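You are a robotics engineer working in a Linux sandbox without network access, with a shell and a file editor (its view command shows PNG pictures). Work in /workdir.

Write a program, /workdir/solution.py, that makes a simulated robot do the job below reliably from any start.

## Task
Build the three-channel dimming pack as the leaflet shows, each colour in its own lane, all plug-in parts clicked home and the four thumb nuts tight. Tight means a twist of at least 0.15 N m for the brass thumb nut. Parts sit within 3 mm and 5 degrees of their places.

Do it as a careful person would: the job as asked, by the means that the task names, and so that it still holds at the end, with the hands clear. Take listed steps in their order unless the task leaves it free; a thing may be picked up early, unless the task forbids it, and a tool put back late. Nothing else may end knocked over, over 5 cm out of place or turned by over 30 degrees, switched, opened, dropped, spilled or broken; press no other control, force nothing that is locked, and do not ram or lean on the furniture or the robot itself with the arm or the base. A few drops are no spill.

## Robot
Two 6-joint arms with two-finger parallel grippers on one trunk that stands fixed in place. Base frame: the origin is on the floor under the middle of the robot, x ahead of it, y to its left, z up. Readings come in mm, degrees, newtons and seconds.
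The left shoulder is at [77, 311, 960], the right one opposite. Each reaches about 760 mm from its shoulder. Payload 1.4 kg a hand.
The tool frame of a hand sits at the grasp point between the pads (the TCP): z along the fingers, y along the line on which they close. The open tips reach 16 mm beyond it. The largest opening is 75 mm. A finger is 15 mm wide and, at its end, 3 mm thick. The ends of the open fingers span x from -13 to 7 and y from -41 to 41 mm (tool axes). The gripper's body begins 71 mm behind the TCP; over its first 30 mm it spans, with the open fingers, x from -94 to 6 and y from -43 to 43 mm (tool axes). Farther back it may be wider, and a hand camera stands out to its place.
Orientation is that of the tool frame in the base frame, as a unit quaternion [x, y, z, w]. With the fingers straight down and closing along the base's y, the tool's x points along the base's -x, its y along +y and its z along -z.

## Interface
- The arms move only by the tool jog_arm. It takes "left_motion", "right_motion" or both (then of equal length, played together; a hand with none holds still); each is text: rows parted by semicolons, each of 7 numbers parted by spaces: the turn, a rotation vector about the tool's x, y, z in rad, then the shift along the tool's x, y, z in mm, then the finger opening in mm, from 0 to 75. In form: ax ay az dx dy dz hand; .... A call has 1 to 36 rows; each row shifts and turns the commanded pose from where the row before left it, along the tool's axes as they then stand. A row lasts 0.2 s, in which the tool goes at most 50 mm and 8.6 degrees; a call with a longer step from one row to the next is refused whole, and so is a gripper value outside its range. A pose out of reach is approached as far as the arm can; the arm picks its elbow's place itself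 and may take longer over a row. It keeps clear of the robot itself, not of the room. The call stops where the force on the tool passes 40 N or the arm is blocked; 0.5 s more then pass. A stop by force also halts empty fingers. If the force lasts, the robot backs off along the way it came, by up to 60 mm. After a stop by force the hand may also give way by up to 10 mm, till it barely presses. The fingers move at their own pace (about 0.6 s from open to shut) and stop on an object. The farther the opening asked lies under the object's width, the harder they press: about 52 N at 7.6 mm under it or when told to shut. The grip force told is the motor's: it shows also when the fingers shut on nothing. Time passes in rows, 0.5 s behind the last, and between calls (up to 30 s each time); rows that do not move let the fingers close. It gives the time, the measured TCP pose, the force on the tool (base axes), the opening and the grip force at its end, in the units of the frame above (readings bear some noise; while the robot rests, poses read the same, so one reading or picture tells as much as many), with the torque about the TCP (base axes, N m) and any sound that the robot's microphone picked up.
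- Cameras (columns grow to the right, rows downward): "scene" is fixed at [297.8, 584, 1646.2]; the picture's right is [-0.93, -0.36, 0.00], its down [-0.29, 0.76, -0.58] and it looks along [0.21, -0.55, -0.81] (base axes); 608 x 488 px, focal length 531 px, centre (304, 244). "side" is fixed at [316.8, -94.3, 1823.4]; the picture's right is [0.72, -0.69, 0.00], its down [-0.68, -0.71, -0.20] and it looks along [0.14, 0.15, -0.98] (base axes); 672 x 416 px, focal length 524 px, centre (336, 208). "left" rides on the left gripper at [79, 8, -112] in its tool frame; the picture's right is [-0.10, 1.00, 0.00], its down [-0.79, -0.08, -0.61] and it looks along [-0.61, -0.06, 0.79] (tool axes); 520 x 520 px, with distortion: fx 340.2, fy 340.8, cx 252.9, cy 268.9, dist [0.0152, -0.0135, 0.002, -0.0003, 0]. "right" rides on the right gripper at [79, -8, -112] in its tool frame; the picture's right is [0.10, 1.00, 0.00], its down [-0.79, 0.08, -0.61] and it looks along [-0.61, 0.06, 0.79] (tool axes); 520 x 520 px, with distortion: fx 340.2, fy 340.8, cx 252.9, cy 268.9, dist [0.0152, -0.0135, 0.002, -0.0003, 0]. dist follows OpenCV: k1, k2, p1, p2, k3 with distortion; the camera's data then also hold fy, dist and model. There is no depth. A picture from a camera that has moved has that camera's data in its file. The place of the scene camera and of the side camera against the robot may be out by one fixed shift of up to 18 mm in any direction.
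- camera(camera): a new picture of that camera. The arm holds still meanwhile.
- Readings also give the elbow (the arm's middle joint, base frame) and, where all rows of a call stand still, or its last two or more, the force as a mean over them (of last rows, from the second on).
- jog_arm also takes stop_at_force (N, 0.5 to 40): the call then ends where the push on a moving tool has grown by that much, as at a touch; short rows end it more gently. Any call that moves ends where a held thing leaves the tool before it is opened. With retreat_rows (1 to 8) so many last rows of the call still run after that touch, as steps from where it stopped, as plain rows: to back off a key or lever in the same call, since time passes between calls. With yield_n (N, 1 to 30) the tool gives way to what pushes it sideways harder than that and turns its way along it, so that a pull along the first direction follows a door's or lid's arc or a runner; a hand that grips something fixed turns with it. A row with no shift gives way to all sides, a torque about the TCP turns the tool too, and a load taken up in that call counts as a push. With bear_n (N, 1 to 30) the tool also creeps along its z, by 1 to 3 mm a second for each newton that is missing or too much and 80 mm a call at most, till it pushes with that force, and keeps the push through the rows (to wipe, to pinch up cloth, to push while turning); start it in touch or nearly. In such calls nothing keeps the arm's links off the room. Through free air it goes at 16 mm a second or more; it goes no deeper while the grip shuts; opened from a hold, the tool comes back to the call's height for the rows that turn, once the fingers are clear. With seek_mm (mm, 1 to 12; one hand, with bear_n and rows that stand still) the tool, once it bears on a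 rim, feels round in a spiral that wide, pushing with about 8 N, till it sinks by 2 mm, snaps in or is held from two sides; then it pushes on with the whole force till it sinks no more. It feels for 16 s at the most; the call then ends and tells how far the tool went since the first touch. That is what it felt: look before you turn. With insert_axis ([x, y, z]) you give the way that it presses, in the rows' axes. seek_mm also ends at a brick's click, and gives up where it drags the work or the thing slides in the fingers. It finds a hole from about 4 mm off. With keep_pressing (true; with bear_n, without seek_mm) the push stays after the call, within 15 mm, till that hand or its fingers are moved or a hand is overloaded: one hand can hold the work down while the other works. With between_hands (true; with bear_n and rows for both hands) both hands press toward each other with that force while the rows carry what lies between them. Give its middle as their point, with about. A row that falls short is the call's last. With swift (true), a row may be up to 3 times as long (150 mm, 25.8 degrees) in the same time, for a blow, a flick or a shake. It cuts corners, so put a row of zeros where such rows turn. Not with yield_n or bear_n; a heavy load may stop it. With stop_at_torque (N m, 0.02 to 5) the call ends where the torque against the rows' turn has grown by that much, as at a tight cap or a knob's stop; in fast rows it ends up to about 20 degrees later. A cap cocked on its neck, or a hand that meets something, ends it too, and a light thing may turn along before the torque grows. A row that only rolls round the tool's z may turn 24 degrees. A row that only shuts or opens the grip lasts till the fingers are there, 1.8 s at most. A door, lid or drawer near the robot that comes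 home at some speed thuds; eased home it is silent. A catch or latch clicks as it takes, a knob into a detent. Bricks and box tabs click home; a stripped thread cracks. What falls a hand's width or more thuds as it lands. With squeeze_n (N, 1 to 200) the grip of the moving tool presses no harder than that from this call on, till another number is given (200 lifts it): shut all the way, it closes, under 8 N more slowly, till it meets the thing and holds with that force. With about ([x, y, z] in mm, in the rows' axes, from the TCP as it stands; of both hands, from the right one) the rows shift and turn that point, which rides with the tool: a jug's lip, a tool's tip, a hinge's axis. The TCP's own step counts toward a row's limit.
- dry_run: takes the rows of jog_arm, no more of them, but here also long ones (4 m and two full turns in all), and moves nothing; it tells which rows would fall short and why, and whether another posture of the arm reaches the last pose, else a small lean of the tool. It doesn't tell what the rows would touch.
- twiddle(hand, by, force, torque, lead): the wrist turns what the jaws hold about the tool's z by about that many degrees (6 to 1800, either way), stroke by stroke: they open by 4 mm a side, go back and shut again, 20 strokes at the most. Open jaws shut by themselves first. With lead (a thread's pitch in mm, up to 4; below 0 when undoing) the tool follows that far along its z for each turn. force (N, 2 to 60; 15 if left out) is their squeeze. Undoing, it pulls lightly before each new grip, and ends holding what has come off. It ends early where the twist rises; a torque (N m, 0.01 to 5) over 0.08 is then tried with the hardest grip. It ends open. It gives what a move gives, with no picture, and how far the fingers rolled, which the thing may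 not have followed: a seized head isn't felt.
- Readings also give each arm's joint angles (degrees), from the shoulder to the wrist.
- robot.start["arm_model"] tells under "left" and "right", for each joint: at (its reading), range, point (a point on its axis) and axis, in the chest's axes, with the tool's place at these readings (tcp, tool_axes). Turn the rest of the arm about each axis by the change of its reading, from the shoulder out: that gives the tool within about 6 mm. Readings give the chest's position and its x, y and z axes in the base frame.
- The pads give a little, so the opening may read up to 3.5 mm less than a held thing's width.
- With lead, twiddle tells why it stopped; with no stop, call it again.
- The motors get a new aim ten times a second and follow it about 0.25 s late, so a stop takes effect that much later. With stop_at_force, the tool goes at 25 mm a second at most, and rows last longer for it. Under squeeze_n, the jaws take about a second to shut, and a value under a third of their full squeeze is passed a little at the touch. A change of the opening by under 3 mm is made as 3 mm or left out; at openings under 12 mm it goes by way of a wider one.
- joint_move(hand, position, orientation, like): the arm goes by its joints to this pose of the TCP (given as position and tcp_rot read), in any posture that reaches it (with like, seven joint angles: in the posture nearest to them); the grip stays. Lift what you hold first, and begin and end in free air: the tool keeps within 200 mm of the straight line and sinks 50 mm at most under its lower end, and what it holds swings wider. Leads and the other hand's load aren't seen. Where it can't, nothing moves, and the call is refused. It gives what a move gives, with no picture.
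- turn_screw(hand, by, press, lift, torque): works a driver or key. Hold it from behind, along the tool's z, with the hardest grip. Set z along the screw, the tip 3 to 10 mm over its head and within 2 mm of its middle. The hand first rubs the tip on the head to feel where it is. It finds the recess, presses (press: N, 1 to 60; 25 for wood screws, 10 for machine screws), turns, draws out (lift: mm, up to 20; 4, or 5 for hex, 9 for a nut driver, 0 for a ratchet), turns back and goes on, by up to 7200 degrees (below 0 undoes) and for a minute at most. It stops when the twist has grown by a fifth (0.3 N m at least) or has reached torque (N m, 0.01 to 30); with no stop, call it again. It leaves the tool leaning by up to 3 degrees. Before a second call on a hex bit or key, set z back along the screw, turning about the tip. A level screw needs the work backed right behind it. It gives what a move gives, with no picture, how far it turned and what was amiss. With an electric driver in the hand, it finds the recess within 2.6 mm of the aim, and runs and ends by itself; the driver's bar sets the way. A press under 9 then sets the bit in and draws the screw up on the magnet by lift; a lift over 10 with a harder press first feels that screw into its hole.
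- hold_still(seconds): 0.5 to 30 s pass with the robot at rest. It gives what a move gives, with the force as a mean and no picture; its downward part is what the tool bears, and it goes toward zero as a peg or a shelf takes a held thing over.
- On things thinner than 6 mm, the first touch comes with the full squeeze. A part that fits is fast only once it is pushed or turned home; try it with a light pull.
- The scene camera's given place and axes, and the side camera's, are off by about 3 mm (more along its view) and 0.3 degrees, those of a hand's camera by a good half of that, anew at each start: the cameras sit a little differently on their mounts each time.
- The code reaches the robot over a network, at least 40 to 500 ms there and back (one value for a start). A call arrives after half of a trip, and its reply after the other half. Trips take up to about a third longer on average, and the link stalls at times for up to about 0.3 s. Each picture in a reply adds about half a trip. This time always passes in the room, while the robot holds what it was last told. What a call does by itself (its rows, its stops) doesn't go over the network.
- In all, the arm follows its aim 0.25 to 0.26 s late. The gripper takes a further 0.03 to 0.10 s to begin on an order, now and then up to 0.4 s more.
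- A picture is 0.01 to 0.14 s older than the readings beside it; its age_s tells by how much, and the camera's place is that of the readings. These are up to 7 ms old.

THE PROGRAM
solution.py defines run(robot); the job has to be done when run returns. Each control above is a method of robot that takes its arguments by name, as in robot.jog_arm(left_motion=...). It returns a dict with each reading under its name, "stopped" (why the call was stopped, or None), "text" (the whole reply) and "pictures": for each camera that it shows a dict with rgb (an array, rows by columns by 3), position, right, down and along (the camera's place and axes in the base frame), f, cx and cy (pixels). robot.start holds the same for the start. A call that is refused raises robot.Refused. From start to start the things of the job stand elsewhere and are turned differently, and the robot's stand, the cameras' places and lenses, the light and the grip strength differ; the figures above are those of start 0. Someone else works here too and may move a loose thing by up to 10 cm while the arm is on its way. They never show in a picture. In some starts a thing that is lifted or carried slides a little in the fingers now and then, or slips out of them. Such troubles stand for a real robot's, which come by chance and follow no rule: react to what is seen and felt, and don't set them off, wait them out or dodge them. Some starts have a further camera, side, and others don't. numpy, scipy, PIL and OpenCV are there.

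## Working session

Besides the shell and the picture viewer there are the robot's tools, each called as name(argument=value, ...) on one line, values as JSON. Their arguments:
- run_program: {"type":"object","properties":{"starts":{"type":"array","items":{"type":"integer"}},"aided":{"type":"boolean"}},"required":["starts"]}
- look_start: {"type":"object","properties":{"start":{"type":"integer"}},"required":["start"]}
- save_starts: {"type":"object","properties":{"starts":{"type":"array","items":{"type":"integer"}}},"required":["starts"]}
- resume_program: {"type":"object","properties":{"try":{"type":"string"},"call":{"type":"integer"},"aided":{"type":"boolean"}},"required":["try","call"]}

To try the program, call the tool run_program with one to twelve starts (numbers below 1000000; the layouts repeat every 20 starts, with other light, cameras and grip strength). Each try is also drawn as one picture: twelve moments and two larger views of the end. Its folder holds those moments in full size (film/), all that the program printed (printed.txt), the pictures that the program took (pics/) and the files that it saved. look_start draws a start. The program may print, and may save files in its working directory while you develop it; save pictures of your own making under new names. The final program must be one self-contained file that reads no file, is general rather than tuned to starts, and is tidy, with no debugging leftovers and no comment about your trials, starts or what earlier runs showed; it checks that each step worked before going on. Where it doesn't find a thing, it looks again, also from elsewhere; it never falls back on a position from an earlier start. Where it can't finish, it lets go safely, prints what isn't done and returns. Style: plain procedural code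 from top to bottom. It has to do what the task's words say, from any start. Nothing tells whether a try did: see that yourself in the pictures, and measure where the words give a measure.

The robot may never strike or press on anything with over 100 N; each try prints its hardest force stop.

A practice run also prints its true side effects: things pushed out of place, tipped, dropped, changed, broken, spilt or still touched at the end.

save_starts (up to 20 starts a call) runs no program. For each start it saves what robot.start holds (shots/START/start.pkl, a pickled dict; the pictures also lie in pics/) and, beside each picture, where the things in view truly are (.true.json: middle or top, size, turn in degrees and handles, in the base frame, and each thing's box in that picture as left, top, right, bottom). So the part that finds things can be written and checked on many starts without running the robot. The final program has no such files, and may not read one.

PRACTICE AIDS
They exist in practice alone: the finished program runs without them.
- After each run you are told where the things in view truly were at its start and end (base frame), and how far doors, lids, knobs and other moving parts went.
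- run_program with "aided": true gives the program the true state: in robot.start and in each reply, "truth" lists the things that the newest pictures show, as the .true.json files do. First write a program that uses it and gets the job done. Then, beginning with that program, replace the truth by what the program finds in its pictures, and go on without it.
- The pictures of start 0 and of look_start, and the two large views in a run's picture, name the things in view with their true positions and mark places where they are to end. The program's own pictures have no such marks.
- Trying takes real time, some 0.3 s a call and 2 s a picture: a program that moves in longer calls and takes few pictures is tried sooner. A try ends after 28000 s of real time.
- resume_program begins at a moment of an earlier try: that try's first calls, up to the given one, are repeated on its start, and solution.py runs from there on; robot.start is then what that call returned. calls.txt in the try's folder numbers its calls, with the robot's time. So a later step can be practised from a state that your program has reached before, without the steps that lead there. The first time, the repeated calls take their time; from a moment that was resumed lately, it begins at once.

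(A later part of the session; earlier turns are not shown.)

```bash
cd /workdir && cat src/84_plate.py src/86_nuts.py; cat dev/hooks.py dev/x6.py dev/ck.py dev/strip.py dev/build.py
```

```text
# ---------------------------------------------------------------------------------------------------- the face plate

HANDLE_SPAN, HANDLE_BAR = 68., 25.


def plate_grasp(plate, goal, riders=()):
    """The best grasp across both handles that takes the plate, and the parts that ride along, to a goal."""
    tilts = np.arange(-20, 46, 3) * DEG
    grasps = frame([4, 0, HANDLE_BAR - 2], tool_turn(0., tilts)) @ frame(-PINCH)
    now, then = height_map(obstacles(), 1), height_map(obstacles([plate, *riders]) + [(PLATE['solids'], goal)], 1)
    scores = {hand: ease(hand, plate['pose'] @ grasps, 75., now) + ease(hand, goal @ grasps, 75., then)
              for hand in HANDS}
    hand = max(HANDS, key=lambda hand: scores[hand].max())
    if scores[hand].max() < NO / 2:
        raise Trouble('the plate is out of reach')
    return dict(hand=hand, turned=np.eye(4), grasp=grasps[scores[hand].argmax()], width=HANDLE_SPAN)


def stir(hand, point, off, radius):
    """Bears down lightly and circles, with a twist to and fro, so that pegs that are a step off find their holes."""
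    joints, arm = read_joints(hand), state[hand]
    rest = joints + arm['droop'] + deflection(hand, -3 * UP, point)
    phase = np.arange(1, 33) * 2 * math.pi / 9
    swell = radius * np.sin(np.arange(1, 33) * math.pi / 32) ** .7
    circling = np.column_stack([np.cos(phase), np.sin(phase), np.zeros((32, 3)), np.sin(phase * 1.62) * .3 * DEG])
    steps = swell[:, None] * circling - off * [1, 1, 0, .7, .7, .7]
    rows = rest + np.linalg.solve(arm_jacobian(hand, joints, point), steps.T).T
    play(hand, np.vstack([(arm['aim'] + rows[0]) / 2, rows]))


def fit_plate():
    """Lowers the plate over the dimmers' shafts and the studs."""
    if not parts_of('plate'):
        search()
    if not parts_of('plate'):
        raise Trouble('the plate was not found')
    plate = parts_of('plate')[0]
    plan = plate_grasp(plate, state['case'] @ PLATE_SEAT)
    hand = plan['hand']
    take_turn(hand)
    travel(hand, raised(state['case'] @ PLATE_SEAT @ plan['grasp'], 25.), 75.)
    see_case(look(hand))
    pick(plate, plan)
    seen, bias = line_up(hand, PLATE_SEAT, 24.)
    come_down(hand, raised(seen, 24.) @ inverse(plate['grip']), bias, 20.)
    for radius in (3, 3, 5, 5, 7, 7, 9, 9, 11):
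        off = step_between(seen, tool_pose(hand) @ plate['grip'])
        #D log('  PLATE',off/U6,reading(hand,'wrist_force')); look(hand)
        if off[2] < 2.5:
            break
        stir(hand, seen[:3, 3], off, radius)
    else:
        raise Trouble('the plate did not go down')
    press(hand, seen[:3, 3], 8.)
    relax(hand)
    #D log('  PLATE END',step_between(seen, tool_pose(hand) @ plate['grip'])/U6)
    plate['fitted'] = True
    let_go(hand, state['case'] @ PLATE_SEAT, 9)
    see_case(look(hand))


# ---------------------------------------------------------------------------------------------------- the thumb nuts

THREAD, FREE_TURNS, MOST_TURNS, PINCH_OVER_NUT, NUT_OPENING = 6.1, 5.8, 13., 3., 36.
YAW_STEP, STROKE_STEPS, SHORT_STEPS = 5 * DEG, 30, 12
RUNNING, TIGHT = .14, .35


def turned_round(pose, point, angles):
    """The pose, turned about the vertical through a point."""
    return frame(point, about(2, angles)) @ frame(-point) @ pose


def longest_stroke(hand, pose, point):
    """Tool poses through the best clockwise stroke that the arm can make by turning a pose round a point."""
    poses = turned_round(pose, point, -np.arange(72 + STROKE_STEPS) * YAW_STEP)
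    able = np.minimum(joint_slack(hand, poses), joint_slack(hand, raised(poses, APPROACH))) > 4
    crooks = np.minimum(arm_joints(hand, poses)[:, 2], 0)
    runs = [(j - i + 4 * crooks[i:j].min(), i, j)
            for i in range(72) for j in range(i + 7, i + STROKE_STEPS + 2) if able[i:j].all()]
    _, first, last = max(runs, default=(0, 0, 0))
    return poses[first:last]


def nut_stroke(hand, point):
    """The stroke round a nut on its stud. Far from the shoulder a leaning tool gets farther round."""
    grasps = frame(point + PINCH_OVER_NUT * UP, tool_turn(0., np.array([0, 7, 14, 21]) * DEG)) @ frame(-PINCH)
    return max((longest_stroke(hand, grasp, point) for grasp in grasps), key=len)


def sweep(hand, poses, gap, load=0., **options):
    """Sets the fingers, then takes the tool briskly through poses, bearing down by a load."""
    joints = readings_for(hand, poses)
    drag = FRICTION * np.clip(np.gradient(joints, axis=0) / (.1 * DEG), -1, 1)
    aims = joints + state[hand]['droop'] + drag + deflection(hand, -load * UP, poses[0, :3, 3])
    rows = np.vstack([state[hand]['aim'], paced(hand, np.vstack([state[hand]['aim'], aims]), 1.7)])
    return play(hand, rows, [gap] * len(rows), swift=True, **options)


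def holds(hand):
    """Pulls lightly at what the fingers grip, and tells from the rise and the resistance whether it stays down."""
    start = tool_pose(hand)
    aim = readings_for(hand, raised(start, 11.)) + state[hand]['droop']
    play(hand, [*paced(hand, [state[hand]['aim'], aim], .3), aim])
    give = (tool_pose(hand) - start)[2, 3] + reading(hand, 'wrist_force')[2] / 4
    #D log('  PULL',step_between(start,tool_pose(hand))/U6,reading(hand,'wrist_force'),reading(hand,'finger_gap'))
    relax(hand)
    return give < 2


def start_nut(plan):
    """Sets the held nut on its stud and gives it its first turn."""
    hand = plan['hand']
    nut = state[hand]['held']
    stroke = longest_stroke(hand, plan['seat'] @ inverse(nut['grip']), plan['seat'][:3, 3])
    if not len(stroke):
        raise Trouble('the nut cannot be turned with this grip')
    seat, angles = inverse(state['case']) @ stroke[0] @ nut['grip'], -np.arange(len(stroke)) * YAW_STEP
    seen, bias = line_up(hand, seat, THREAD + 4.5)
    for aim in [np.zeros(3)] * 4 + [*circle(1.3, 0, count=7)[[0, 3, 6, 2, 5, 1, 4]]]:
        goal = frame(aim) @ raised(seen, THREAD + 4.5) @ inverse(nut['grip'])
        if not state[hand]['anchored']:
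            travel(hand, raised(goal, RUN_UP))
        come_down(hand, goal, bias, 10.)
        rock(hand, seen[:3, 3], 3.)
        seen, off = sight_seat(hand, seat)
        #D log('  NUT LANDED',off/U6,'stroke',len(stroke),'aim',aim[:2])
        off[:3] += gauge_grip(hand, off[2] - THREAD - .3)
        bias[:2] -= .6 * np.clip(off[:2] - aim[:2], -3, 3)
        #D log('    gauged',off[:3])
        if np.linalg.norm(off[:2]) > 2 + np.linalg.norm(aim):
            continue
        poses = turned_round(tool_pose(hand), (tool_pose(hand) @ nut['grip'])[:3, 3], angles)
        sweep(hand, poses, 0., 3.)
        if holds(hand):
            del state[hand]['held'], nut['grip']
            nut.update(pose=state['case'] @ seat, fitted=True, hand=hand, turns=-angles[-1] / (2 * math.pi))
            state['parts'].append(nut)
            return set_gap(hand, NUT_OPENING)
        sweep(hand, raised(poses[::-1], 12.), 0.)
    raise Trouble('the nut could not be set on its stud')


def tighten(hand, point):
    """Twists a nut with the full grip, little by little. Tells whether it has become tight.

    The torque read includes about 0.1 N m of the wrist's own friction, and is noisy.
    """
    arm, torques = state[hand], [0., 0.]
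    set_gap(hand, 0., squeeze_n=FULL_GRIP)
    while len(torques) < 20 and np.mean(torques[-3:]) < TIGHT:
        ahead = readings_for(hand, turned_round(tool_pose(hand), point, -1.5 * DEG))
        drag = FRICTION * np.sign(ahead - read_joints(hand))
        aim = ahead + arm['droop'] + drag + deflection(hand, -3 * UP, point, -1400 * TIGHT * UP)
        play(hand, [(arm['aim'] + aim) / 2, aim, aim])
        #D log('    twist',reading(hand,'torque'),'J6 %.1f'%(read_joints(hand)[5]/DEG))
        torques.append(reading(hand, 'torque')[2])
        if torques[-1] < RUNNING:
            return False
    relax(hand)
    return np.mean(torques[-3:]) >= TIGHT


def run_down(nut, seat):
    """Turns a started nut down stroke by stroke, and then tight.

    Long strokes with a light grip do the free turns. Near the seat each stroke is short and follows a try to tighten.
    """
    hand, seen, bias = nut['hand'], state['case'] @ seat, np.zeros(3)
    stroke = frame(-seen[:3, 3]) @ nut_stroke(hand, seen[:3, 3])
    steps = len(stroke) - 1
    if steps < 1:
        raise Trouble('the nut is out of reach')
    for count in itertools.takewhile(lambda _: nut['turns'] < MOST_TURNS, itertools.count()):
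        poses = frame(seen[:3, 3] + max(THREAD - 3 - nut['turns'], 0) * UP) @ stroke
        away = step_between(tool_pose(hand), poses[steps])
        if not state[hand]['anchored'] or np.linalg.norm(away[:3]) > 15 or np.linalg.norm(away[3:]) > 15 * DEG:
            take_turn(hand)
            travel(hand, poses[steps], NUT_OPENING)
        if not sweep(hand, frame(bias) @ poses[steps::-1], NUT_OPENING):
            raise Trouble('the hand could not turn round the nut')
        bias = np.clip(bias + .5 * step_between(tool_pose(hand), poses[0])[:3], -5, 5)
        if count % 3 == 0:
            seen = see_case(look(hand)) @ seat
            #D v=look(hand); q=refit(v,nut,raised(seen,max(THREAD-nut['turns'],0)),spread((.7,.7,2),1)); log('  nut turns %.2f'%nut['turns'],q is not None and step_between(seen,q)[:3])
        left = round((FREE_TURNS - nut['turns']) * 2 * math.pi / YAW_STEP)
        if left < 6 and tighten(hand, seen[:3, 3]):
            nut['tight'] = True
            set_gap(hand, NUT_OPENING)
            return rise(hand)
        steps = min(max(left, SHORT_STEPS), len(stroke) - 1)
        if not sweep(hand, poses[:steps + 1], 0., 2., squeeze_n=LIGHT_GRIP):
            set_gap(hand, NUT_OPENING)
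            nut['turns'] = max(nut['turns'], FREE_TURNS)
        elif reading(hand, 'finger_gap') < KINDS['nut']['size'][0] / 2:
            break
        #D log('    end',step_between(tool_pose(hand),poses[steps])[:3],reading(hand,'torque'),reading(hand,'finger_gap'))
        nut['turns'] += steps * YAW_STEP / (2 * math.pi)
    forget(nut)
    raise Trouble('the nut did not get tight')


import pickle, os, sys, time, traceback
np.set_printoptions(precision=2,suppress=True,linewidth=220)
U6=np.array([1,1,1,DEG,DEG,DEG])
START=int(os.getcwd().split('start')[-1].split('_')[0]) if 'start' in os.getcwd() else 0
DBG=dict(n=0,tag='',calls=0)
class Counting:
    def __init__(s,robot): s.r=robot; s.start=robot.start; s.Refused=robot.Refused
    def __getattr__(s,name):
        f=getattr(s.r,name)
        def g(*a,**k):
            DBG['calls']+=1; r=f(*a,**k)
            if name!='camera':
                t=r['text']; snd=[l for l in t.split('\n') if any(w in l.lower() for w in ('sound','heard','click','thud','crack','microphone'))]
                snd+=[l[:200] for l in t.split('\n') if 'out of reach' in l]
                if snd or r['stopped']: log('  !!',name,r['stopped'],snd)
            return r
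        return g
def look(camera):
    r=state['robot'].camera(camera=camera); state['sounds']+=r['text'].partition('heard:')[2]; p=r['pictures'][camera]; v=make_view(p,camera if camera in HANDS else None); DBG['n']+=1; v['n']=DBG['n']
    q=dict(p); q['rgb']=cv2.imencode('.png',p['rgb'])[1]
    slim=lambda x:x and {k:w for k,w in x.items() if k!='shape'}
    extra=dict(parts=[slim(x) for x in state['parts']],held=slim(state[camera].get('held')),grey=state[camera].get('grey'),doubt=state.get('doubt'),numbers=state['numbers']) if v['hand'] else None
    pickle.dump(dict(p=q,hand=v['hand'],gap=v.get('gap'),joints=v.get('joints'),tag=DBG['tag'],extra=extra,terms=state[camera]['terms'] if v['hand'] else None,mount=state[camera]['mount'] if v['hand'] else None,case=state.get('case'),clock=state['reply']['clock']),open(f"v{DBG['n']:04d}.pkl",'wb'))
    return v
def shape_of(part): return PLATE if part['kind']=='plate' else KINDS[part['kind']]['shape']
def checkpoint(name=''):
    S={k:v for k,v in state.items() if k!='robot' and not isinstance(k,tuple)}; S['reply']={k:v for k,v in state['reply'].items() if k!='pictures'}
    pickle.dump((S,dict(DBG)),open(f"ck{DBG['calls']}.pkl",'wb')); log('CK',DBG['calls'],name)
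def resume(robot):
    """True if the try is a resumed one; the state is then loaded."""
    if robot.start.get('clock',1)==0: return False
    run,call=open('/workdir/tmp/resume.txt').read().split()
    S,D=pickle.load(open(f'/workdir/runs/{run}/ck{call}.pkl','rb')); state.clear(); state.update(S); DBG.update(D); state['robot']=robot
    for p in state['parts']+[state[h]['held'] for h in HANDS if state[h].get('held')]: p['shape']=shape_of(p)
    return True
_log=open('log.txt','a',buffering=1)
def log(*a): print(f"[{state['reply'].get('clock',0):.0f} c{DBG['calls']} v{DBG['n']}]",*a,file=_log)
def tiltyaw(T): return 't%.0f y%.0f'%(math.asin(np.clip(T[2,0],-1,1))/DEG*-1, math.atan2(-T[0,1],T[1,1])/DEG)
def brief(p): return f"{p['colour']} {p['kind']} {carry(inverse(state['case']),[p['pose'][:3,3]])[0].round(1)} tilt {math.acos(np.clip(p['pose'][2,2],-1,1))/DEG:.0f}"+''.join(f' {k} {p[k]:.2f}' for k in ('score','lead','marks','sunk') if k in p)
_resume=resume
def resume(robot):
    ok=_resume(robot)
    if ok: state.setdefault('station',state['case']); state.setdefault('sounds','')
    return ok
import resource
TIME_LIMIT = 4200.
_persist=persist
def persist(step,*a):
    c=DBG['calls']; ok=_persist(step,*a)
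    if DBG['calls']>c: checkpoint(('DONE ' if ok else 'FAILED ')+step.__name__+' '+' '.join(x for x in a if isinstance(x,str))+' rss %d cpu %.0f'%(resource.getrusage(resource.RUSAGE_SELF).ru_maxrss/1024,time.process_time()))
    if step is calibrate: log('case',state['numbers'][42:],'tips',len(state[a[0]]['tips']),np.array(state[a[0]]['terms'][12:15]),'sightings',len(state[a[0]]['sightings']))
    return ok
def run(robot):
    robot=Counting(robot); steps=leaflet()
    try:
        if not resume(robot):
            DBG['tag']='cal'; begin(robot)
            if not (persist(locate_case) and all(persist(calibrate, hand) for hand in HANDS)): return
        else:
            free_hands()
        DBG['tag']='work'
        if not state['counted']: persist(search)
        if not any(p.get('fitted') for p in state['parts']): persist(draw_case_near)
        state['reserved']=[]
        while steps and persist(fit_part, *steps[0]): steps.pop(0)
        if not steps: persist(put_case_back)
        log('ALL DONE' if not steps else 'NOT DONE %d'%len(steps))
    except Exception: log('CRASH',traceback.format_exc()); checkpoint('crash'); return
    persist(withdraw)
"""Loads the program with a checkpoint's state."""
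import sys,pickle,os,re,time,glob
sys.path.insert(0,'/workdir/dev'); import build
exec(compile(re.sub(r'(?m)^ *#D .*\n','',build.source()),'solution','exec'))
np.set_printoptions(precision=2,suppress=True,linewidth=200)
U6=np.array([1,1,1,DEG,DEG,DEG])
def shape_of(part): return PLATE if part['kind']=='plate' else KINDS[part['kind']]['shape']
def tiltyaw(T): return 't%.0f y%.0f'%(math.asin(np.clip(T[2,0],-1,1))/DEG*-1, math.atan2(-T[0,1],T[1,1])/DEG)
def load(run,call):
    S,D=pickle.load(open(f'/workdir/runs/{run}/ck{call}.pkl','rb')); state.clear(); state.update(S)
    for p in state['parts']+[state[h]['held'] for h in HANDS if state[h].get('held')]: p['shape']=shape_of(p)
def loadview(run,n):
    """A saved view, with the state of that moment."""
    d=pickle.load(open(f'/workdir/runs/{run}/v{n:04d}.pkl','rb')); p=dict(d['p']); p['rgb']=cv2.imdecode(p['rgb'],1); h=d['hand']; x=d['extra']
    state.setdefault(h,{}).update(terms=d['terms'],mount=d['mount'],grey=x['grey'],held=x['held'] and dict(x['held'],shape=shape_of(x['held'])))
    state.update(case=d['case'],parts=[dict(q,shape=shape_of(q)) for q in x['parts']],numbers=x['numbers'])
    v=make_view(p); v.update(hand=h,joints=d['joints'],gap=d['gap']); place_view(v); return v
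"""strip.py run first last [step] [x0,y0,x1,y1] [width]: the program's own pictures by number."""
import sys,glob,os
from PIL import Image, ImageDraw
run,a,b=sys.argv[1],int(sys.argv[2]),int(sys.argv[3]); step=int(sys.argv[4]) if len(sys.argv)>4 else 1
box=eval(sys.argv[5]) if len(sys.argv)>5 else (60,20,460,340); W=int(sys.argv[6]) if len(sys.argv)>6 else 200
num=lambda f:int(os.path.basename(f).split('_')[0])
fs=[f for f in sorted(glob.glob(f'/workdir/runs/{run}/pics/*.png'),key=num) if a<=num(f)<=b][::step]
H=W*(box[3]-box[1])//(box[2]-box[0]); cols=1600//W
out=Image.new('RGB',(cols*W,-(-len(fs)//cols)*H))
for i,f in enumerate(fs):
    im=Image.open(f).convert('RGB').crop(box).resize((W,H),Image.LANCZOS); ImageDraw.Draw(im).text((3,3),os.path.basename(f)[:-4],fill=(255,255,0))
    out.paste(im,((i%cols)*W,(i//cols)*H))
out.save('/workdir/tmp/a.png'); print(len(fs))
"""build.py [extra files]: with extra files, lines starting with '#D ' become live debugging code; without, they are dropped."""
import glob,sys,re
def source(): return ''.join(open(f).read() for f in sorted(glob.glob('/workdir/src/[0-9]*.py')))
if __name__=='__main__':
    s=source()
    s=re.sub(r'(?m)^(\s*?)#D ',r'\1',s) if sys.argv[1:] else re.sub(r'(?m)^ *#D .*\n','',s)
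    for f in sys.argv[1:]: s+='\n\n'+open(f).read()
    open('/workdir/solution.py','w').write(s.rstrip('\n')+'\n'); print(s.count('\n'),'lines')
```

```bash
cd /workdir && ls runs/046_start200 runs/046_start200/pics | head -30; cat runs/046_start200/printed.txt | tail -40; wc -l runs/046_start200/calls.txt; ls runs/046_start200/pics | awk -F_ '$1>=1650 && $1<=1700' | grep png
```

```text
runs/046_start200:
calls.txt
film
film.png
pics
printed.txt
solution.py

runs/046_start200/pics:
000_left.json
000_left.png
000_right.json
000_right.png
000_scene.json
000_scene.png
000_side.json
000_side.png
006_scene.json
006_scene.png
010_left.json
010_left.png
013_left.json
013_left.png
015_left.json
015_left.png
018_left.json
018_left.png
020_left.json
020_left.png
022_left.json
Setback: the left arm was stopped: stopped in row 4 (left hand): the held thing left the tool; the commanded pose is now the measured one
Setback: the case was not found again
Setback: the case was not found again
Setback: the case was not found again
Setback: the case was not found again
Setback: the case was not found again
Setback: the case was not found again
Setback: the case was not found again
Not done: sliding the pack back to where the case stood
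The pack is built.
1759 runs/046_start200/calls.txt
1656_right.png
1660_right.png
1664_right.png
1669_left.png
1673_left.png
1677_left.png
1686_right.png
1690_right.png
1694_right.png
1699_left.png
```

```bash
cd /workdir && awk 'NR>=1645 && NR<=1700' runs/046_start200/calls.txt | cut -c1-260
```

```text
1645 2504.1 s joint_move
1646 2506.2 s jog_arm
1647 2506.2 s camera
1648 2507.5 s jog_arm
1649 2508.3 s joint_move
1650 2510.7 s jog_arm
1651 2510.8 s camera
1652 2514.2 s jog_arm
1653 2515.2 s jog_arm
1654 2516.0 s joint_move
1655 2519.5 s jog_arm
1656 2519.6 s camera
1657 2520.9 s jog_arm
1658 2521.7 s joint_move
1659 2523.7 s jog_arm
1660 2523.8 s camera
1661 2525.0 s jog_arm
1662 2525.8 s joint_move
1663 2528.4 s jog_arm
1664 2528.5 s camera
1665 2529.5 s jog_arm
1666 2530.5 s jog_arm
1667 2531.3 s jog_arm
1668 2532.3 s jog_arm
1669 2535.5 s jog_arm
1670 2536.6 s jog_arm
1671 2537.4 s joint_move
1672 2541.0 s jog_arm
1673 2541.1 s camera
1674 2542.3 s jog_arm
1675 2543.1 s joint_move
1676 2544.4 s jog_arm
1677 2544.4 s camera
1678 2545.7 s jog_arm
1679 2546.5 s joint_move
1680 2548.9 s jog_arm
1681 2549.0 s camera
1682 2552.2 s jog_arm
1683 2553.2 s jog_arm
1684 2554.1 s joint_move
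1685 2557.7 s jog_arm
1686 2557.8 s camera
1687 2559.0 s jog_arm
1688 2559.8 s joint_move
1689 2561.6 s jog_arm
1690 2561.7 s camera
1691 2562.9 s jog_arm
1692 2563.7 s joint_move
1693 2566.6 s jog_arm
1694 2566.7 s camera
1695 2567.7 s jog_arm
1696 2568.7 s jog_arm
1697 2569.4 s jog_arm
1698 2570.4 s jog_arm
1699 2573.3 s jog_arm
1700 2574.3 s jog_arm
```

```bash
cd /workdir && awk 'NR>=1540 && NR<=1645' runs/046_start200/calls.txt | cut -c1-60 | paste - - - ; ls runs/046_start200/pics | awk -F_ '$1>=1540 && $1<=1660' | grep png | tr '\n' ' '; python3 dev/strip.py 046_start200 1540 1660 1 "(0,0,520,520)" 260
```

```text
1540 2363.6 s jog_arm	1541 2364.8 s jog_arm	1542 2366.5 s jog_arm
1543 2369.8 s jog_arm	1544 2371.8 s jog_arm	1545 2372.8 s jog_arm
1546 2374.0 s jog_arm	1547 2375.0 s jog_arm	1548 2375.8 s joint_move
1549 2379.6 s jog_arm	1550 2380.6 s jog_arm	1551 2381.4 s joint_move
1552 2384.7 s jog_arm	1553 2384.7 s camera	1554 2386.0 s jog_arm
1555 2386.8 s joint_move	1556 2388.8 s jog_arm	1557 2388.9 s camera
1558 2390.1 s jog_arm	1559 2390.9 s joint_move	1560 2394.3 s jog_arm
1561 2394.4 s camera	1562 2397.8 s jog_arm	1563 2398.8 s jog_arm
1564 2399.7 s joint_move	1565 2403.1 s jog_arm	1566 2403.2 s camera
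1567 2404.6 s jog_arm	1568 2405.4 s joint_move	1569 2407.2 s jog_arm
1570 2407.3 s camera	1571 2408.6 s jog_arm	1572 2409.4 s joint_move
1573 2412.2 s jog_arm	1574 2412.3 s camera	1575 2413.3 s jog_arm
1576 2414.3 s jog_arm	1577 2415.1 s jog_arm	1578 2416.1 s jog_arm
1579 2419.3 s jog_arm	1580 2420.3 s jog_arm	1581 2421.1 s joint_move
1582 2424.4 s jog_arm	1583 2424.4 s camera	1584 2425.7 s jog_arm
1585 2426.5 s joint_move	1586 2428.5 s jog_arm	1587 2428.6 s camera
1588 2430.0 s jog_arm	1589 2430.8 s joint_move	1590 2434.1 s jog_arm
1591 2434.2 s camera	1592 2437.6 s jog_arm	1593 2438.6 s jog_arm
1594 2439.4 s joint_move	1595 2442.8 s jog_arm	1596 2442.9 s camera
1597 2444.1 s jog_arm	1598 2444.9 s joint_move	1599 2446.8 s jog_arm
1600 2446.9 s camera	1601 2448.2 s jog_arm	1602 2448.9 s joint_move
1603 2451.8 s jog_arm	1604 2451.9 s camera	1605 2452.8 s jog_arm
1606 2453.8 s jog_arm	1607 2454.6 s jog_arm	1608 2455.6 s jog_arm
1609 2458.9 s jog_arm	1610 2459.9 s jog_arm	1611 2460.7 s joint_move
1612 2463.9 s jog_arm	1613 2464.0 s camera	1614 2465.2 s jog_arm
1615 2466.1 s joint_move	1616 2467.7 s jog_arm	1617 2467.8 s camera
1618 2469.0 s jog_arm	1619 2469.8 s joint_move	1620 2472.6 s jog_arm
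1621 2472.7 s camera	1622 2476.2 s jog_arm	1623 2477.2 s jog_arm
1624 2478.1 s joint_move	1625 2481.7 s jog_arm	1626 2481.8 s camera
1627 2483.0 s jog_arm	1628 2483.8 s joint_move	1629 2485.3 s jog_arm
1630 2485.4 s camera	1631 2486.6 s jog_arm	1632 2487.4 s joint_move
1633 2489.9 s jog_arm	1634 2489.9 s camera	1635 2490.9 s jog_arm
1636 2491.9 s jog_arm	1637 2492.7 s jog_arm	1638 2493.7 s jog_arm
1639 2496.8 s jog_arm	1640 2497.8 s jog_arm	1641 2498.6 s joint_move
1642 2502.0 s jog_arm	1643 2502.1 s camera	1644 2503.3 s jog_arm
1645 2504.1 s joint_move		
1541_right.png 1550_right.png 1552_right.png 1554_right.png 1558_right.png 1569_right.png 1572_right.png 1574_right.png 1576_right.png 1579_right.png 1592_right.png 1601_left.png 1605_left.png 1626_right.png 1630_right.png 1634_right.png 1639_left.png 1643_left.png 1647_left.png 1656_right.png 1660_right.png 21
```

View /workdir/tmp/a.png

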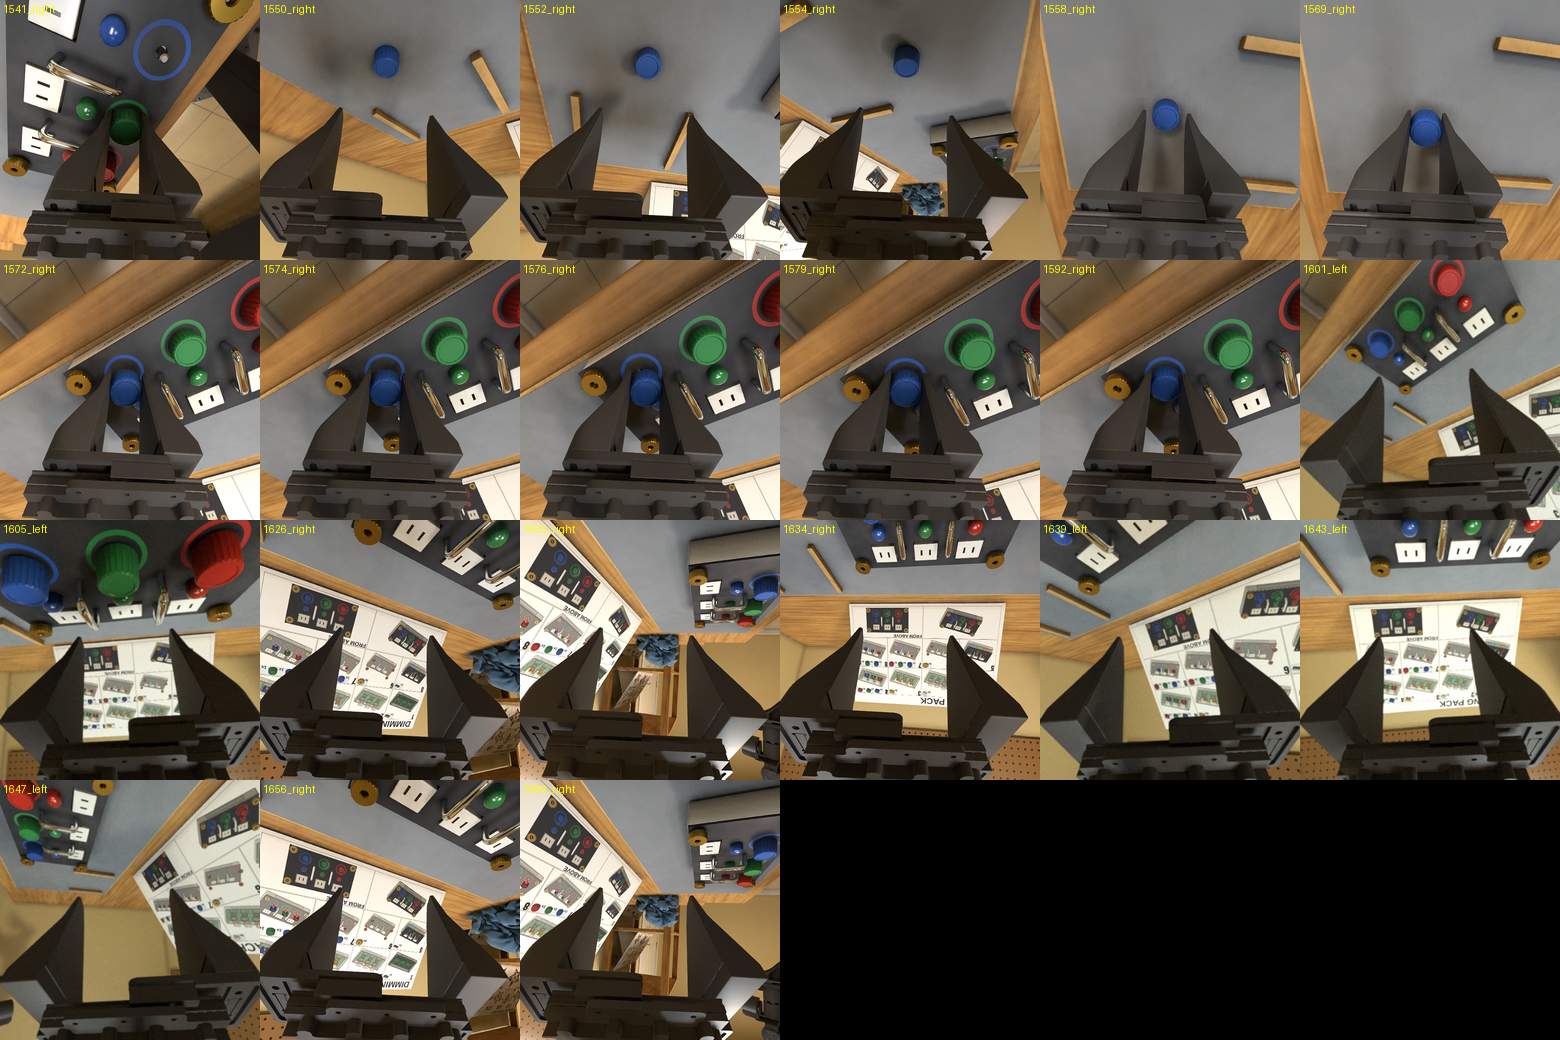

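```bash
cd /workdir && awk 'NR>=1518 && NR<=1553' runs/046_start200/calls.txt | cut -c1-60 | paste - - - ; cat runs/046_start200/pics/1605_left.json; ls runs/046_start200/film; cat runs/048_start203/solution.py
```

```text
1518 2332.4 s jog_arm	1519 2335.3 s jog_arm	1520 2335.4 s camera
1521 2338.5 s jog_arm	1522 2339.5 s jog_arm	1523 2340.8 s jog_arm
1524 2342.2 s jog_arm	1525 2345.0 s jog_arm	1526 2346.1 s jog_arm
1527 2346.9 s joint_move	1528 2349.9 s jog_arm	1529 2350.0 s camera
1530 2351.1 s jog_arm	1531 2351.9 s joint_move	1532 2353.9 s jog_arm
1533 2354.0 s camera	1534 2355.5 s jog_arm	1535 2356.5 s jog_arm
1536 2357.5 s jog_arm	1537 2358.5 s jog_arm	1538 2360.0 s jog_arm
1539 2362.4 s jog_arm	1540 2363.6 s jog_arm	1541 2364.8 s jog_arm
1542 2366.5 s jog_arm	1543 2369.8 s jog_arm	1544 2371.8 s jog_arm
1545 2372.8 s jog_arm	1546 2374.0 s jog_arm	1547 2375.0 s jog_arm
1548 2375.8 s joint_move	1549 2379.6 s jog_arm	1550 2380.6 s jog_arm
1551 2381.4 s joint_move	1552 2384.7 s jog_arm	1553 2384.7 s camera
{"position": [326.9, 19.1, 880.3], "right": [0.0591, 0.9955, 0.074], "down": [0.2073, -0.0848, 0.9746], "along": [0.9765, -0.0422, -0.2114], "f": 340.2, "cx": 252.9, "cy": 268.9, "fy": 340.8, "dist": [0.0152, -0.0135, 0.002, -0.0003, 0], "model": "radial", "age_s": 0.116}00_0s.png
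01_66s.png
02_118s.png
03_253s.png
04_486s.png
05_676s.png
06_924s.png
07_1141s.png
08_1564s.png
09_2137s.png
10_2372s.png
11_2653s.png
def run(robot):
    print(robot.start['text'][:900])
    r = robot.camera(camera='right')
    for t in r.get('truth', []):
        if 'fuse' in str(t): print(t)
```

View /workdir/runs/046_start200/film/10_2372s.png

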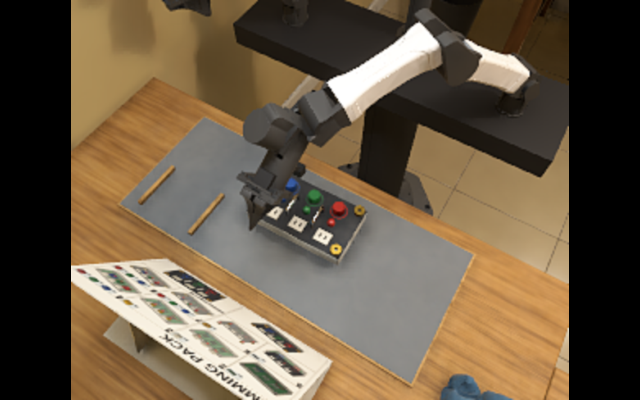

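```bash
cd /workdir && for r in runs/045_start180 runs/045_start191 runs/045_start176 runs/045_start183; do echo $r; grep -n "drag\|HAULED\|pinch" $r/log.txt | cut -c1-170; done; ls runs | grep "start\(0\|20\|40\|60\|80\|100\|120\|140\|160\|180\)$"
```

```text
runs/045_start180
46:[218 c133 v51] pinch left t33 y-91 139.9999999999999
50:[230 c140 v51]     drag 8 of 140 F 3.9 L 3.0 [ 7.75  1.27 -0.36 -0.84 -0.61  0.86]
51:[231 c141 v51]     drag 17 of 140 F 4.8 L 3.0 [ 7.63  2.06  0.73 -0.99 -0.15  1.22]
52:[233 c142 v51]     drag 26 of 140 F 5.6 L 3.0 [ 6.55  2.64 -0.28 -0.81  0.1   0.89]
53:[234 c143 v51]     drag 37 of 140 F 6.2 L 3.0 [ 5.24  2.92  0.52 -0.66  0.17  1.03]
54:[236 c144 v51]     drag 47 of 140 F 6.9 L 3.0 [ 5.54  3.37  0.12 -0.48  0.26  1.25]
55:[237 c145 v51]     drag 59 of 140 F 7.4 L 3.0 [ 4.15  3.52  0.42 -0.32  0.27  1.24]
56:[239 c146 v51]     drag 71 of 140 F 8.0 L 3.0 [ 4.75  3.26  0.11 -0.22  0.4   1.28]
57:[240 c147 v51]     drag 82 of 140 F 8.5 L 3.0 [4.25 3.6  0.3  0.01 0.5  1.24]
58:[242 c148 v51]     drag 96 of 140 F 8.7 L 3.0 [ 2.27  3.53 -0.2   0.29  0.71  1.01]
59:[243 c149 v51]     drag 111 of 140 F 8.9 L 3.0 [ 1.75  3.95  0.41 -0.04  0.71  0.91]
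60:[244 c150 v51]     drag 123 of 140 F 9.3 L 3.0 [3.24 3.34 0.38 0.45 0.66 1.17]
61:[246 c151 v51]     drag 138 of 140 F 9.5 L 3.0 [1.76 3.47 0.57 0.2  0.85 0.85]
62:[247 c152 v51]     drag 144 of 140 F 9.5 L 3.0 [-0.34  3.    0.4   0.55  1.02  0.8 ]
65:[258 c159 v52] HAULED [0.47 4.94 0.   0.   0.   1.14]
943:[3542 c1996 v578]     drag 13 of 140 F 3.4 L 9.0 [-2.98  4.82  3.5   0.36  0.76  0.28]
945:[3544 c1997 v578]     drag 20 of 140 F 2.4 L 9.0 [-8.61  2.25  0.02  0.57  1.63 -0.6 ]
946:[3547 c1998 v578]     drag 30 of 140 F 3.2 L 9.0 [-6.41  3.44  2.54  0.38  1.07 -0.06]
947:[3548 c1999 v578]     drag 36 of 140 F 4.3 L 9.0 [-9.56  2.72  2.55  0.72  1.06 -0.3 ]
949:[3550 c2000 v578]     drag 43 of 140 F 3.3 L 9.0 [-8.79  1.87 -0.12  0.87  1.23 -0.37]
950:[3553 c2001 v578]     drag 62 of 140 F 3.0 L 9.0 [ 3.32  9.78  2.54  0.61 -0.34  1.36]
951:[3554 c2002 v578]     drag 76 of 140 F 3.2 L 9.0 [-1.4   6.35  2.25  0.69 -0.03  1.16]
952:[3556 c2003 v578]     drag 89 of 140 F 3.6 L 9.0 [-3.04  4.63  2.8   0.71  0.13  0.81]
953:[3557 c2004 v578]     drag 102 of 140 F 3.9 L 9.0 [-2.42  3.03  2.83  0.65  0.17  0.67]
954:[3559 c2005 v578]     drag 114 of 140 F 4.4 L 9.0 [-4.56  3.56  3.19  0.66  0.47  0.68]
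955:[3560 c2006 v578]     drag 127 of 140 F 4.8 L 9.0 [-2.45  2.69  3.01  0.69 -0.    0.94]
956:[3562 c2007 v578]     drag 142 of 140 F 4.8 L 9.0 [-0.67  3.09  3.21  0.62 -0.42  1.16]
960:[3573 c2015 v579] HAULED [-0.98  2.17  0.    0.    0.    0.68]
runs/045_start191
57:[225 c166 v57] pinch left t15 y-90 140.0
61:[238 c177 v57]     drag 5 of 140 F 4.3 L 3.0 [10.63  0.69  0.53 -1.05 -1.34  0.25]
62:[239 c178 v57]     drag 14 of 140 F 5.2 L 3.0 [ 7.64  1.48  0.56 -0.99 -0.47  1.28]
63:[240 c179 v57]     drag 24 of 140 F 5.8 L 3.0 [ 5.34  1.42  0.74 -0.99 -0.11  1.48]
64:[241 c180 v57]     drag 35 of 140 F 6.5 L 3.0 [ 5.33  1.64  1.14 -0.76  0.14  1.46]
65:[243 c181 v57]     drag 47 of 140 F 7.0 L 3.0 [ 4.14  1.64  0.74 -0.69  0.34  1.11]
66:[244 c182 v57]     drag 59 of 140 F 7.4 L 3.0 [ 4.03  1.34  0.64 -0.54  0.54  1.26]
67:[245 c183 v57]     drag 72 of 140 F 7.8 L 3.0 [ 2.53  1.11  1.47 -0.39  0.54  1.19]
68:[246 c184 v57]     drag 88 of 140 F 7.8 L 3.0 [ 0.73  1.25  1.7  -0.24  0.51  0.87]
69:[247 c185 v57]     drag 102 of 140 F 8.0 L 3.0 [ 1.23  1.88  1.01 -0.18  0.77  0.85]
70:[248 c186 v57]     drag 116 of 140 F 8.3 L 3.0 [ 2.81  2.05  1.54 -0.36  0.63  0.88]
71:[250 c187 v57]     drag 128 of 140 F 8.7 L 3.0 [ 3.31  1.41  1.84 -0.29  0.54  0.74]
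72:[251 c188 v57]     drag 143 of 140 F 8.8 L 3.0 [0.67 1.62 1.8  0.41 0.81 0.8 ]
75:[259 c195 v58] HAULED [1.03 2.31 0.   0.   0.   1.03]
867:[2119 c1426 v357]     drag 16 of 140 F 3.0 L 9.0 [-0.02  5.59  2.17  0.27  0.01  0.44]
868:[2120 c1427 v357]     drag 22 of 140 F 4.2 L 9.0 [-10.18   5.78   1.86   0.97   1.94  -0.56]
869:[2121 c1428 v357]     drag 35 of 140 F 4.6 L 9.0 [-2.74  7.45  3.24  0.75  0.4   0.84]
870:[2122 c1429 v357]     drag 45 of 140 F 5.3 L 9.0 [-5.82  5.53  1.87  1.48  0.78  0.19]
871:[2123 c1430 v357]     drag 59 of 140 F 5.5 L 9.0 [-1.51  5.46  2.67  0.96  0.07  0.59]
873:[2125 c1431 v357]     drag 74 of 140 F 4.5 L 9.0 [-1.67  6.09 -0.31  1.48  0.09  0.71]
874:[2127 c1432 v357]     drag 94 of 140 F 3.9 L 9.0 [ 4.68 10.4   2.22  1.06 -0.83  2.12]
875:[2128 c1433 v357]     drag 106 of 140 F 4.4 L 9.0 [-3.75  8.37  1.44  1.52  0.5   0.84]
876:[2130 c1434 v357]     drag 117 of 140 F 5.0 L 9.0 [-5.13  7.16  1.88  1.54  0.51  0.57]
877:[2131 c1435 v357]     drag 132 of 140 F 5.2 L 9.0 [-1.29  5.96  1.91  1.36 -0.19  0.6 ]
878:[2132 c1436 v357]     drag 144 of 140 F 5.2 L 9.0 [-0.28  4.94  2.25  1.22 -0.5   0.87]
882:[2141 c1444 v358] HAULED [0.29 3.13 0.   0.   0.   0.5 ]
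runs/045_start176
68:[285 c187 v63] pinch left t9 y-90 135.85198487727985
72:[299 c197 v63]     drag 7 of 137 F 4.0 L 3.0 [ 8.7  -0.79  0.85 -1.12 -1.11 -0.07]
73:[300 c198 v63]     drag 20 of 137 F 4.4 L 3.0 [ 3.16 -0.15  0.26 -0.84 -0.03  1.16]
74:[302 c199 v63]     drag 30 of 137 F 5.2 L 3.0 [ 6.29 -0.12  0.19 -1.08 -0.72  0.89]
75:[303 c200 v63]     drag 43 of 137 F 5.5 L 3.0 [ 3.08 -0.17  0.64 -1.12 -0.    1.34]
76:[304 c201 v63]     drag 56 of 137 F 5.9 L 3.0 [ 3.13 -0.01  0.75 -0.84  0.2   1.25]
77:[306 c202 v63]     drag 69 of 137 F 6.3 L 3.0 [ 2.95  0.16  0.37 -0.76  0.15  1.  ]
78:[307 c203 v63]     drag 82 of 137 F 6.6 L 3.0 [ 2.64  0.43  0.61 -0.93  0.02  1.02]
79:[308 c204 v63]     drag 97 of 137 F 6.7 L 3.0 [ 0.89  0.52  0.3  -0.79  0.37  1.16]
80:[310 c205 v63]     drag 111 of 137 F 7.0 L 3.0 [ 2.37  0.43  0.48 -0.79  0.4   1.17]
81:[311 c206 v63]     drag 125 of 137 F 7.2 L 3.0 [ 1.49  0.64  0.6  -0.72  0.51  1.33]
82:[312 c207 v63]     drag 141 of 137 F 7.2 L 3.0 [ 0.44  0.38  0.78 -0.71  0.52  1.49]
85:[321 c214 v64] HAULED [0.26 5.14 0.   0.   0.   1.77]
866:[2539 c1527 v382]     drag 16 of 135 F 3.0 L 9.0 [-0.22  3.7   3.24  0.71 -0.56  0.2 ]
867:[2541 c1528 v382]     drag 18 of 135 F 4.6 L 9.0 [-13.25   5.29   3.76   1.34   1.57  -0.25]
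869:[2542 c1529 v382]     drag 28 of 135 F 3.6 L 9.0 [-6.57  4.18  1.05  1.29  0.79 -0.47]
870:[2545 c1530 v382]     drag 53 of 135 F 2.6 L 9.0 [ 9.42 10.55  4.75  1.13 -2.28  1.44]
871:[2546 c1531 v382]     drag 62 of 135 F 3.3 L 9.0 [-6.   10.52  4.81  2.03  0.64  0.25]
872:[2547 c1532 v382]     drag 69 of 135 F 4.4 L 9.0 [-9.11  9.67  5.46  2.23  1.4  -0.15]
873:[2549 c1533 v382]     drag 87 of 135 F 4.2 L 8.9 [ 2.2   8.31  6.31  1.59 -1.28  0.71]
874:[2550 c1534 v382]     drag 105 of 135 F 3.9 L 8.4 [ 2.46  7.4   7.19  1.48 -1.15  0.23]
875:[2552 c1535 v382]     drag 118 of 135 F 4.3 L 8.0 [-2.75  8.04  7.01  1.63  0.27  0.06]
877:[2553 c1536 v382]     drag 134 of 135 F 3.3 L 8.0 [-0.12  6.25  5.08  1.24 -0.02  0.51]
881:[2562 c1544 v383] HAULED [-3.03  6.82  0.    0.    0.    0.62]
runs/045_start183
74:[326 c242 v87] pinch right t3 y90 140.0
78:[338 c252 v87]     drag 11 of 141 F 3.6 L 3.0 [ 5.25 -1.07 -0.17  0.73 -0.19 -0.37]
79:[339 c253 v87]     drag 19 of 141 F 4.6 L 3.0 [ 8.12 -0.7   0.68  0.91 -0.83  0.05]
80:[340 c254 v87]     drag 29 of 141 F 5.2 L 3.0 [ 5.32 -0.3   0.95  1.   -0.24  0.01]
81:[341 c255 v87]     drag 41 of 141 F 5.8 L 3.0 [ 4.61 -0.97  0.86  0.86 -0.03 -0.69]
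82:[342 c256 v87]     drag 54 of 141 F 6.2 L 3.0 [ 3.04 -0.27  0.76  0.4   0.15 -0.34]
83:[344 c257 v87]     drag 66 of 141 F 6.6 L 3.0 [ 3.98 -0.22  1.2   0.5   0.09 -0.06]
84:[345 c258 v87]     drag 79 of 141 F 7.0 L 3.0 [ 2.96  0.15  1.54  0.52  0.45 -0.1 ]
85:[346 c259 v87]     drag 91 of 141 F 7.4 L 3.0 [ 3.45  0.03  1.69  0.7   0.34 -0.14]
86:[347 c260 v87]     drag 107 of 141 F 7.5 L 3.0 [ 0.65  0.2   1.71  0.1   0.7  -0.03]
87:[348 c261 v87]     drag 119 of 141 F 7.9 L 3.0 [3.62 0.37 2.34 0.52 0.5  0.26]
88:[350 c262 v87]     drag 133 of 141 F 8.1 L 3.0 [ 1.86  0.52  2.2   0.56  0.57 -0.03]
89:[350 c263 v87]     drag 143 of 141 F 8.4 L 3.0 [2.22 0.65 2.43 0.58 0.61 0.16]
92:[358 c270 v88] HAULED [ 0.59  1.03  0.    0.    0.   -0.34]
931:[2362 c1621 v415]     drag 12 of 140 F 3.5 L 9.0 [-3.78 -0.24  2.05 -0.06  0.12 -0.11]
932:[2364 c1622 v415]     drag 18 of 140 F 4.7 L 9.0 [-10.01  -0.53   1.44  -0.28   1.61   0.57]
933:[2365 c1623 v415]     drag 27 of 140 F 5.5 L 9.0 [-6.94  0.08  1.6  -0.25  0.93  0.29]
934:[2366 c1624 v415]     drag 44 of 140 F 5.4 L 9.0 [ 0.48 -1.54  1.43 -0.12 -0.81 -0.58]
935:[2367 c1625 v415]     drag 61 of 140 F 5.3 L 9.0 [ 1.3  -1.23  1.06 -0.09 -0.91 -0.59]
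936:[2368 c1626 v415]     drag 79 of 140 F 5.1 L 9.0 [ 1.65 -0.48  1.3  -0.35 -0.89 -0.32]
937:[2369 c1627 v415]     drag 92 of 140 F 5.4 L 9.0 [-2.89 -0.71  0.97 -0.38 -0.29 -0.6 ]
938:[2370 c1628 v415]     drag 108 of 140 F 5.4 L 9.0 [ 0.55 -1.09  1.38 -0.32 -0.38 -0.69]
939:[2372 c1629 v415]     drag 125 of 140 F 5.3 L 9.0 [ 0.25 -1.74  0.83 -0.32 -0.36 -1.06]
940:[2373 c1630 v415]     drag 139 of 140 F 5.6 L 9.0 [-1.91 -1.36  0.98 -0.49  0.   -0.65]
943:[2380 c1637 v416] HAULED [-7.62 -0.44  0.    0.    0.    0.01]
002_start0
005_start0
008_start0
009_start0
010_start0
013_start0
014_start0
015_start0
016_start0
017_start0
018_start0
019_start0
020_start0
021_start0
022_start0
023_start0
024_start0
036_start40
039_start100
042_start100
043_start140
045_start180
```

```bash
cd /workdir && sed -n 938,962p runs/045_start180/log.txt | cut -c1-260; for r in runs/045_start*; do echo $r $(awk '/DONE fit_part knob blue/{f=1} f' $r/log.txt | grep -c '!!') $(awk '/DONE fit_part knob blue/{f=1} f' $r/log.txt | grep 'shut\|HAULED' | cut -d']' -f2- | tr '\n' ' '); done; cat runs/045_start*/log.txt | awk '/DONE fit_part knob blue/{f=1} /ALL DONE/{f=0} f' | grep '!!' | cut -d'!' -f3 | cut -c1-200 | sed 's/row [0-9]*/row N/' | sort | uniq -c
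```

```text
[3525 c1985 v577]     anchor left [ 0.05 -0.15 -0.01  0.1  -0.01 -0.15]
[3529 c1988 v578]     case match 0.93 n 197 [-1.52 -1.28  1.21 -0.04  0.08 -0.  ]
[3531 c1989 v578]     creep [-0.63  0.17  0.51 -0.08 -0.04  0.07]
[3537 c1994 v578]     creep [ 0.11 -0.55  0.68 -0.06 -0.37 -0.53]
[3539 c1995 v578]     shut 68.4
[3542 c1996 v578]     drag 13 of 140 F 3.4 L 9.0 [-2.98  4.82  3.5   0.36  0.76  0.28]
[3542 c1997 v578]   !! jog_arm stopped in row 3 (left hand): the arm was blocked; the commanded pose is now the measured one []
[3544 c1997 v578]     drag 20 of 140 F 2.4 L 9.0 [-8.61  2.25  0.02  0.57  1.63 -0.6 ]
[3547 c1998 v578]     drag 30 of 140 F 3.2 L 9.0 [-6.41  3.44  2.54  0.38  1.07 -0.06]
[3548 c1999 v578]     drag 36 of 140 F 4.3 L 9.0 [-9.56  2.72  2.55  0.72  1.06 -0.3 ]
[3548 c2000 v578]   !! jog_arm stopped in row 3 (left hand): the arm was blocked; the commanded pose is now the measured one []
[3550 c2000 v578]     drag 43 of 140 F 3.3 L 9.0 [-8.79  1.87 -0.12  0.87  1.23 -0.37]
[3553 c2001 v578]     drag 62 of 140 F 3.0 L 9.0 [ 3.32  9.78  2.54  0.61 -0.34  1.36]
[3554 c2002 v578]     drag 76 of 140 F 3.2 L 9.0 [-1.4   6.35  2.25  0.69 -0.03  1.16]
[3556 c2003 v578]     drag 89 of 140 F 3.6 L 9.0 [-3.04  4.63  2.8   0.71  0.13  0.81]
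[3557 c2004 v578]     drag 102 of 140 F 3.9 L 9.0 [-2.42  3.03  2.83  0.65  0.17  0.67]
[3559 c2005 v578]     drag 114 of 140 F 4.4 L 9.0 [-4.56  3.56  3.19  0.66  0.47  0.68]
[3560 c2006 v578]     drag 127 of 140 F 4.8 L 9.0 [-2.45  2.69  3.01  0.69 -0.    0.94]
[3562 c2007 v578]     drag 142 of 140 F 4.8 L 9.0 [-0.67  3.09  3.21  0.62 -0.42  1.16]
[3567 c2010 v578]     anchor left [-0.    0.02  0.15 -0.09 -0.05 -0.14]
[3570 c2012 v578]     anchor left [ 0.   -0.01  0.01 -0.11  0.02  0.03]
[3573 c2015 v579]     case match 0.76 n 343 [-0.78 -2.23  1.34 -0.07  0.14 -0.29]
[3573 c2015 v579] HAULED [-0.98  2.17  0.    0.    0.    0.68]
[3573 c2015 v579] CK 2015 DONE put_case_back  rss 283 cpu 125
[3573 c2015 v579] ALL DONE
runs/045_start166 0 shut 68.3 HAULED [-4.53 0.88 0. 0. 0. 0.77]
runs/045_start169 0 shut 68.2 HAULED [-0.63 1.16 0. 0. 0. 0.41]
runs/045_start176 2 shut 68.2 HAULED [-3.03 6.82 0. 0. 0. 0.62]
runs/045_start177 0 shut 68.2 HAULED [ 0.94 -0.63 0. 0. 0. -0.17]
runs/045_start180 2 shut 68.4 HAULED [-0.98 2.17 0. 0. 0. 0.68]
runs/045_start181 0 shut 68.2 HAULED [-2.25 1.87 0. 0. 0. 0.27]
runs/045_start183 0 shut 68.3 HAULED [-7.62 -0.44 0. 0. 0. 0.01]
runs/045_start185 0 shut 68.2 HAULED [-3.88 0.84 0. 0. 0. -0.12]
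runs/045_start187 0 shut 68.3 HAULED [-0.63 0.64 0. 0. 0. 0. ]
runs/045_start191 1 shut 68.5 HAULED [0.29 3.13 0. 0. 0. 0.5 ]
runs/045_start192 0 shut 68.2 HAULED [-1.66 -0.12 0. 0. 0. 0.73]
runs/045_start199 0
      5  jog_arm stopped in row N (left hand): the arm was blocked; the commanded pose is now the measured one []
```

```bash
cd /workdir && python3 - <<'E'
from PIL import Image
ims=[Image.open(f'runs/046_start200/pics/{n}.png').convert('RGB') for n in ('1605_left','1634_right')]
o=Image.new('RGB',(1560,780))
for i,im in enumerate(ims): o.paste(im.resize((780,780),Image.LANCZOS),(780*i,0))
o.save('tmp/a.png')
E
```

```text
(no output)
```

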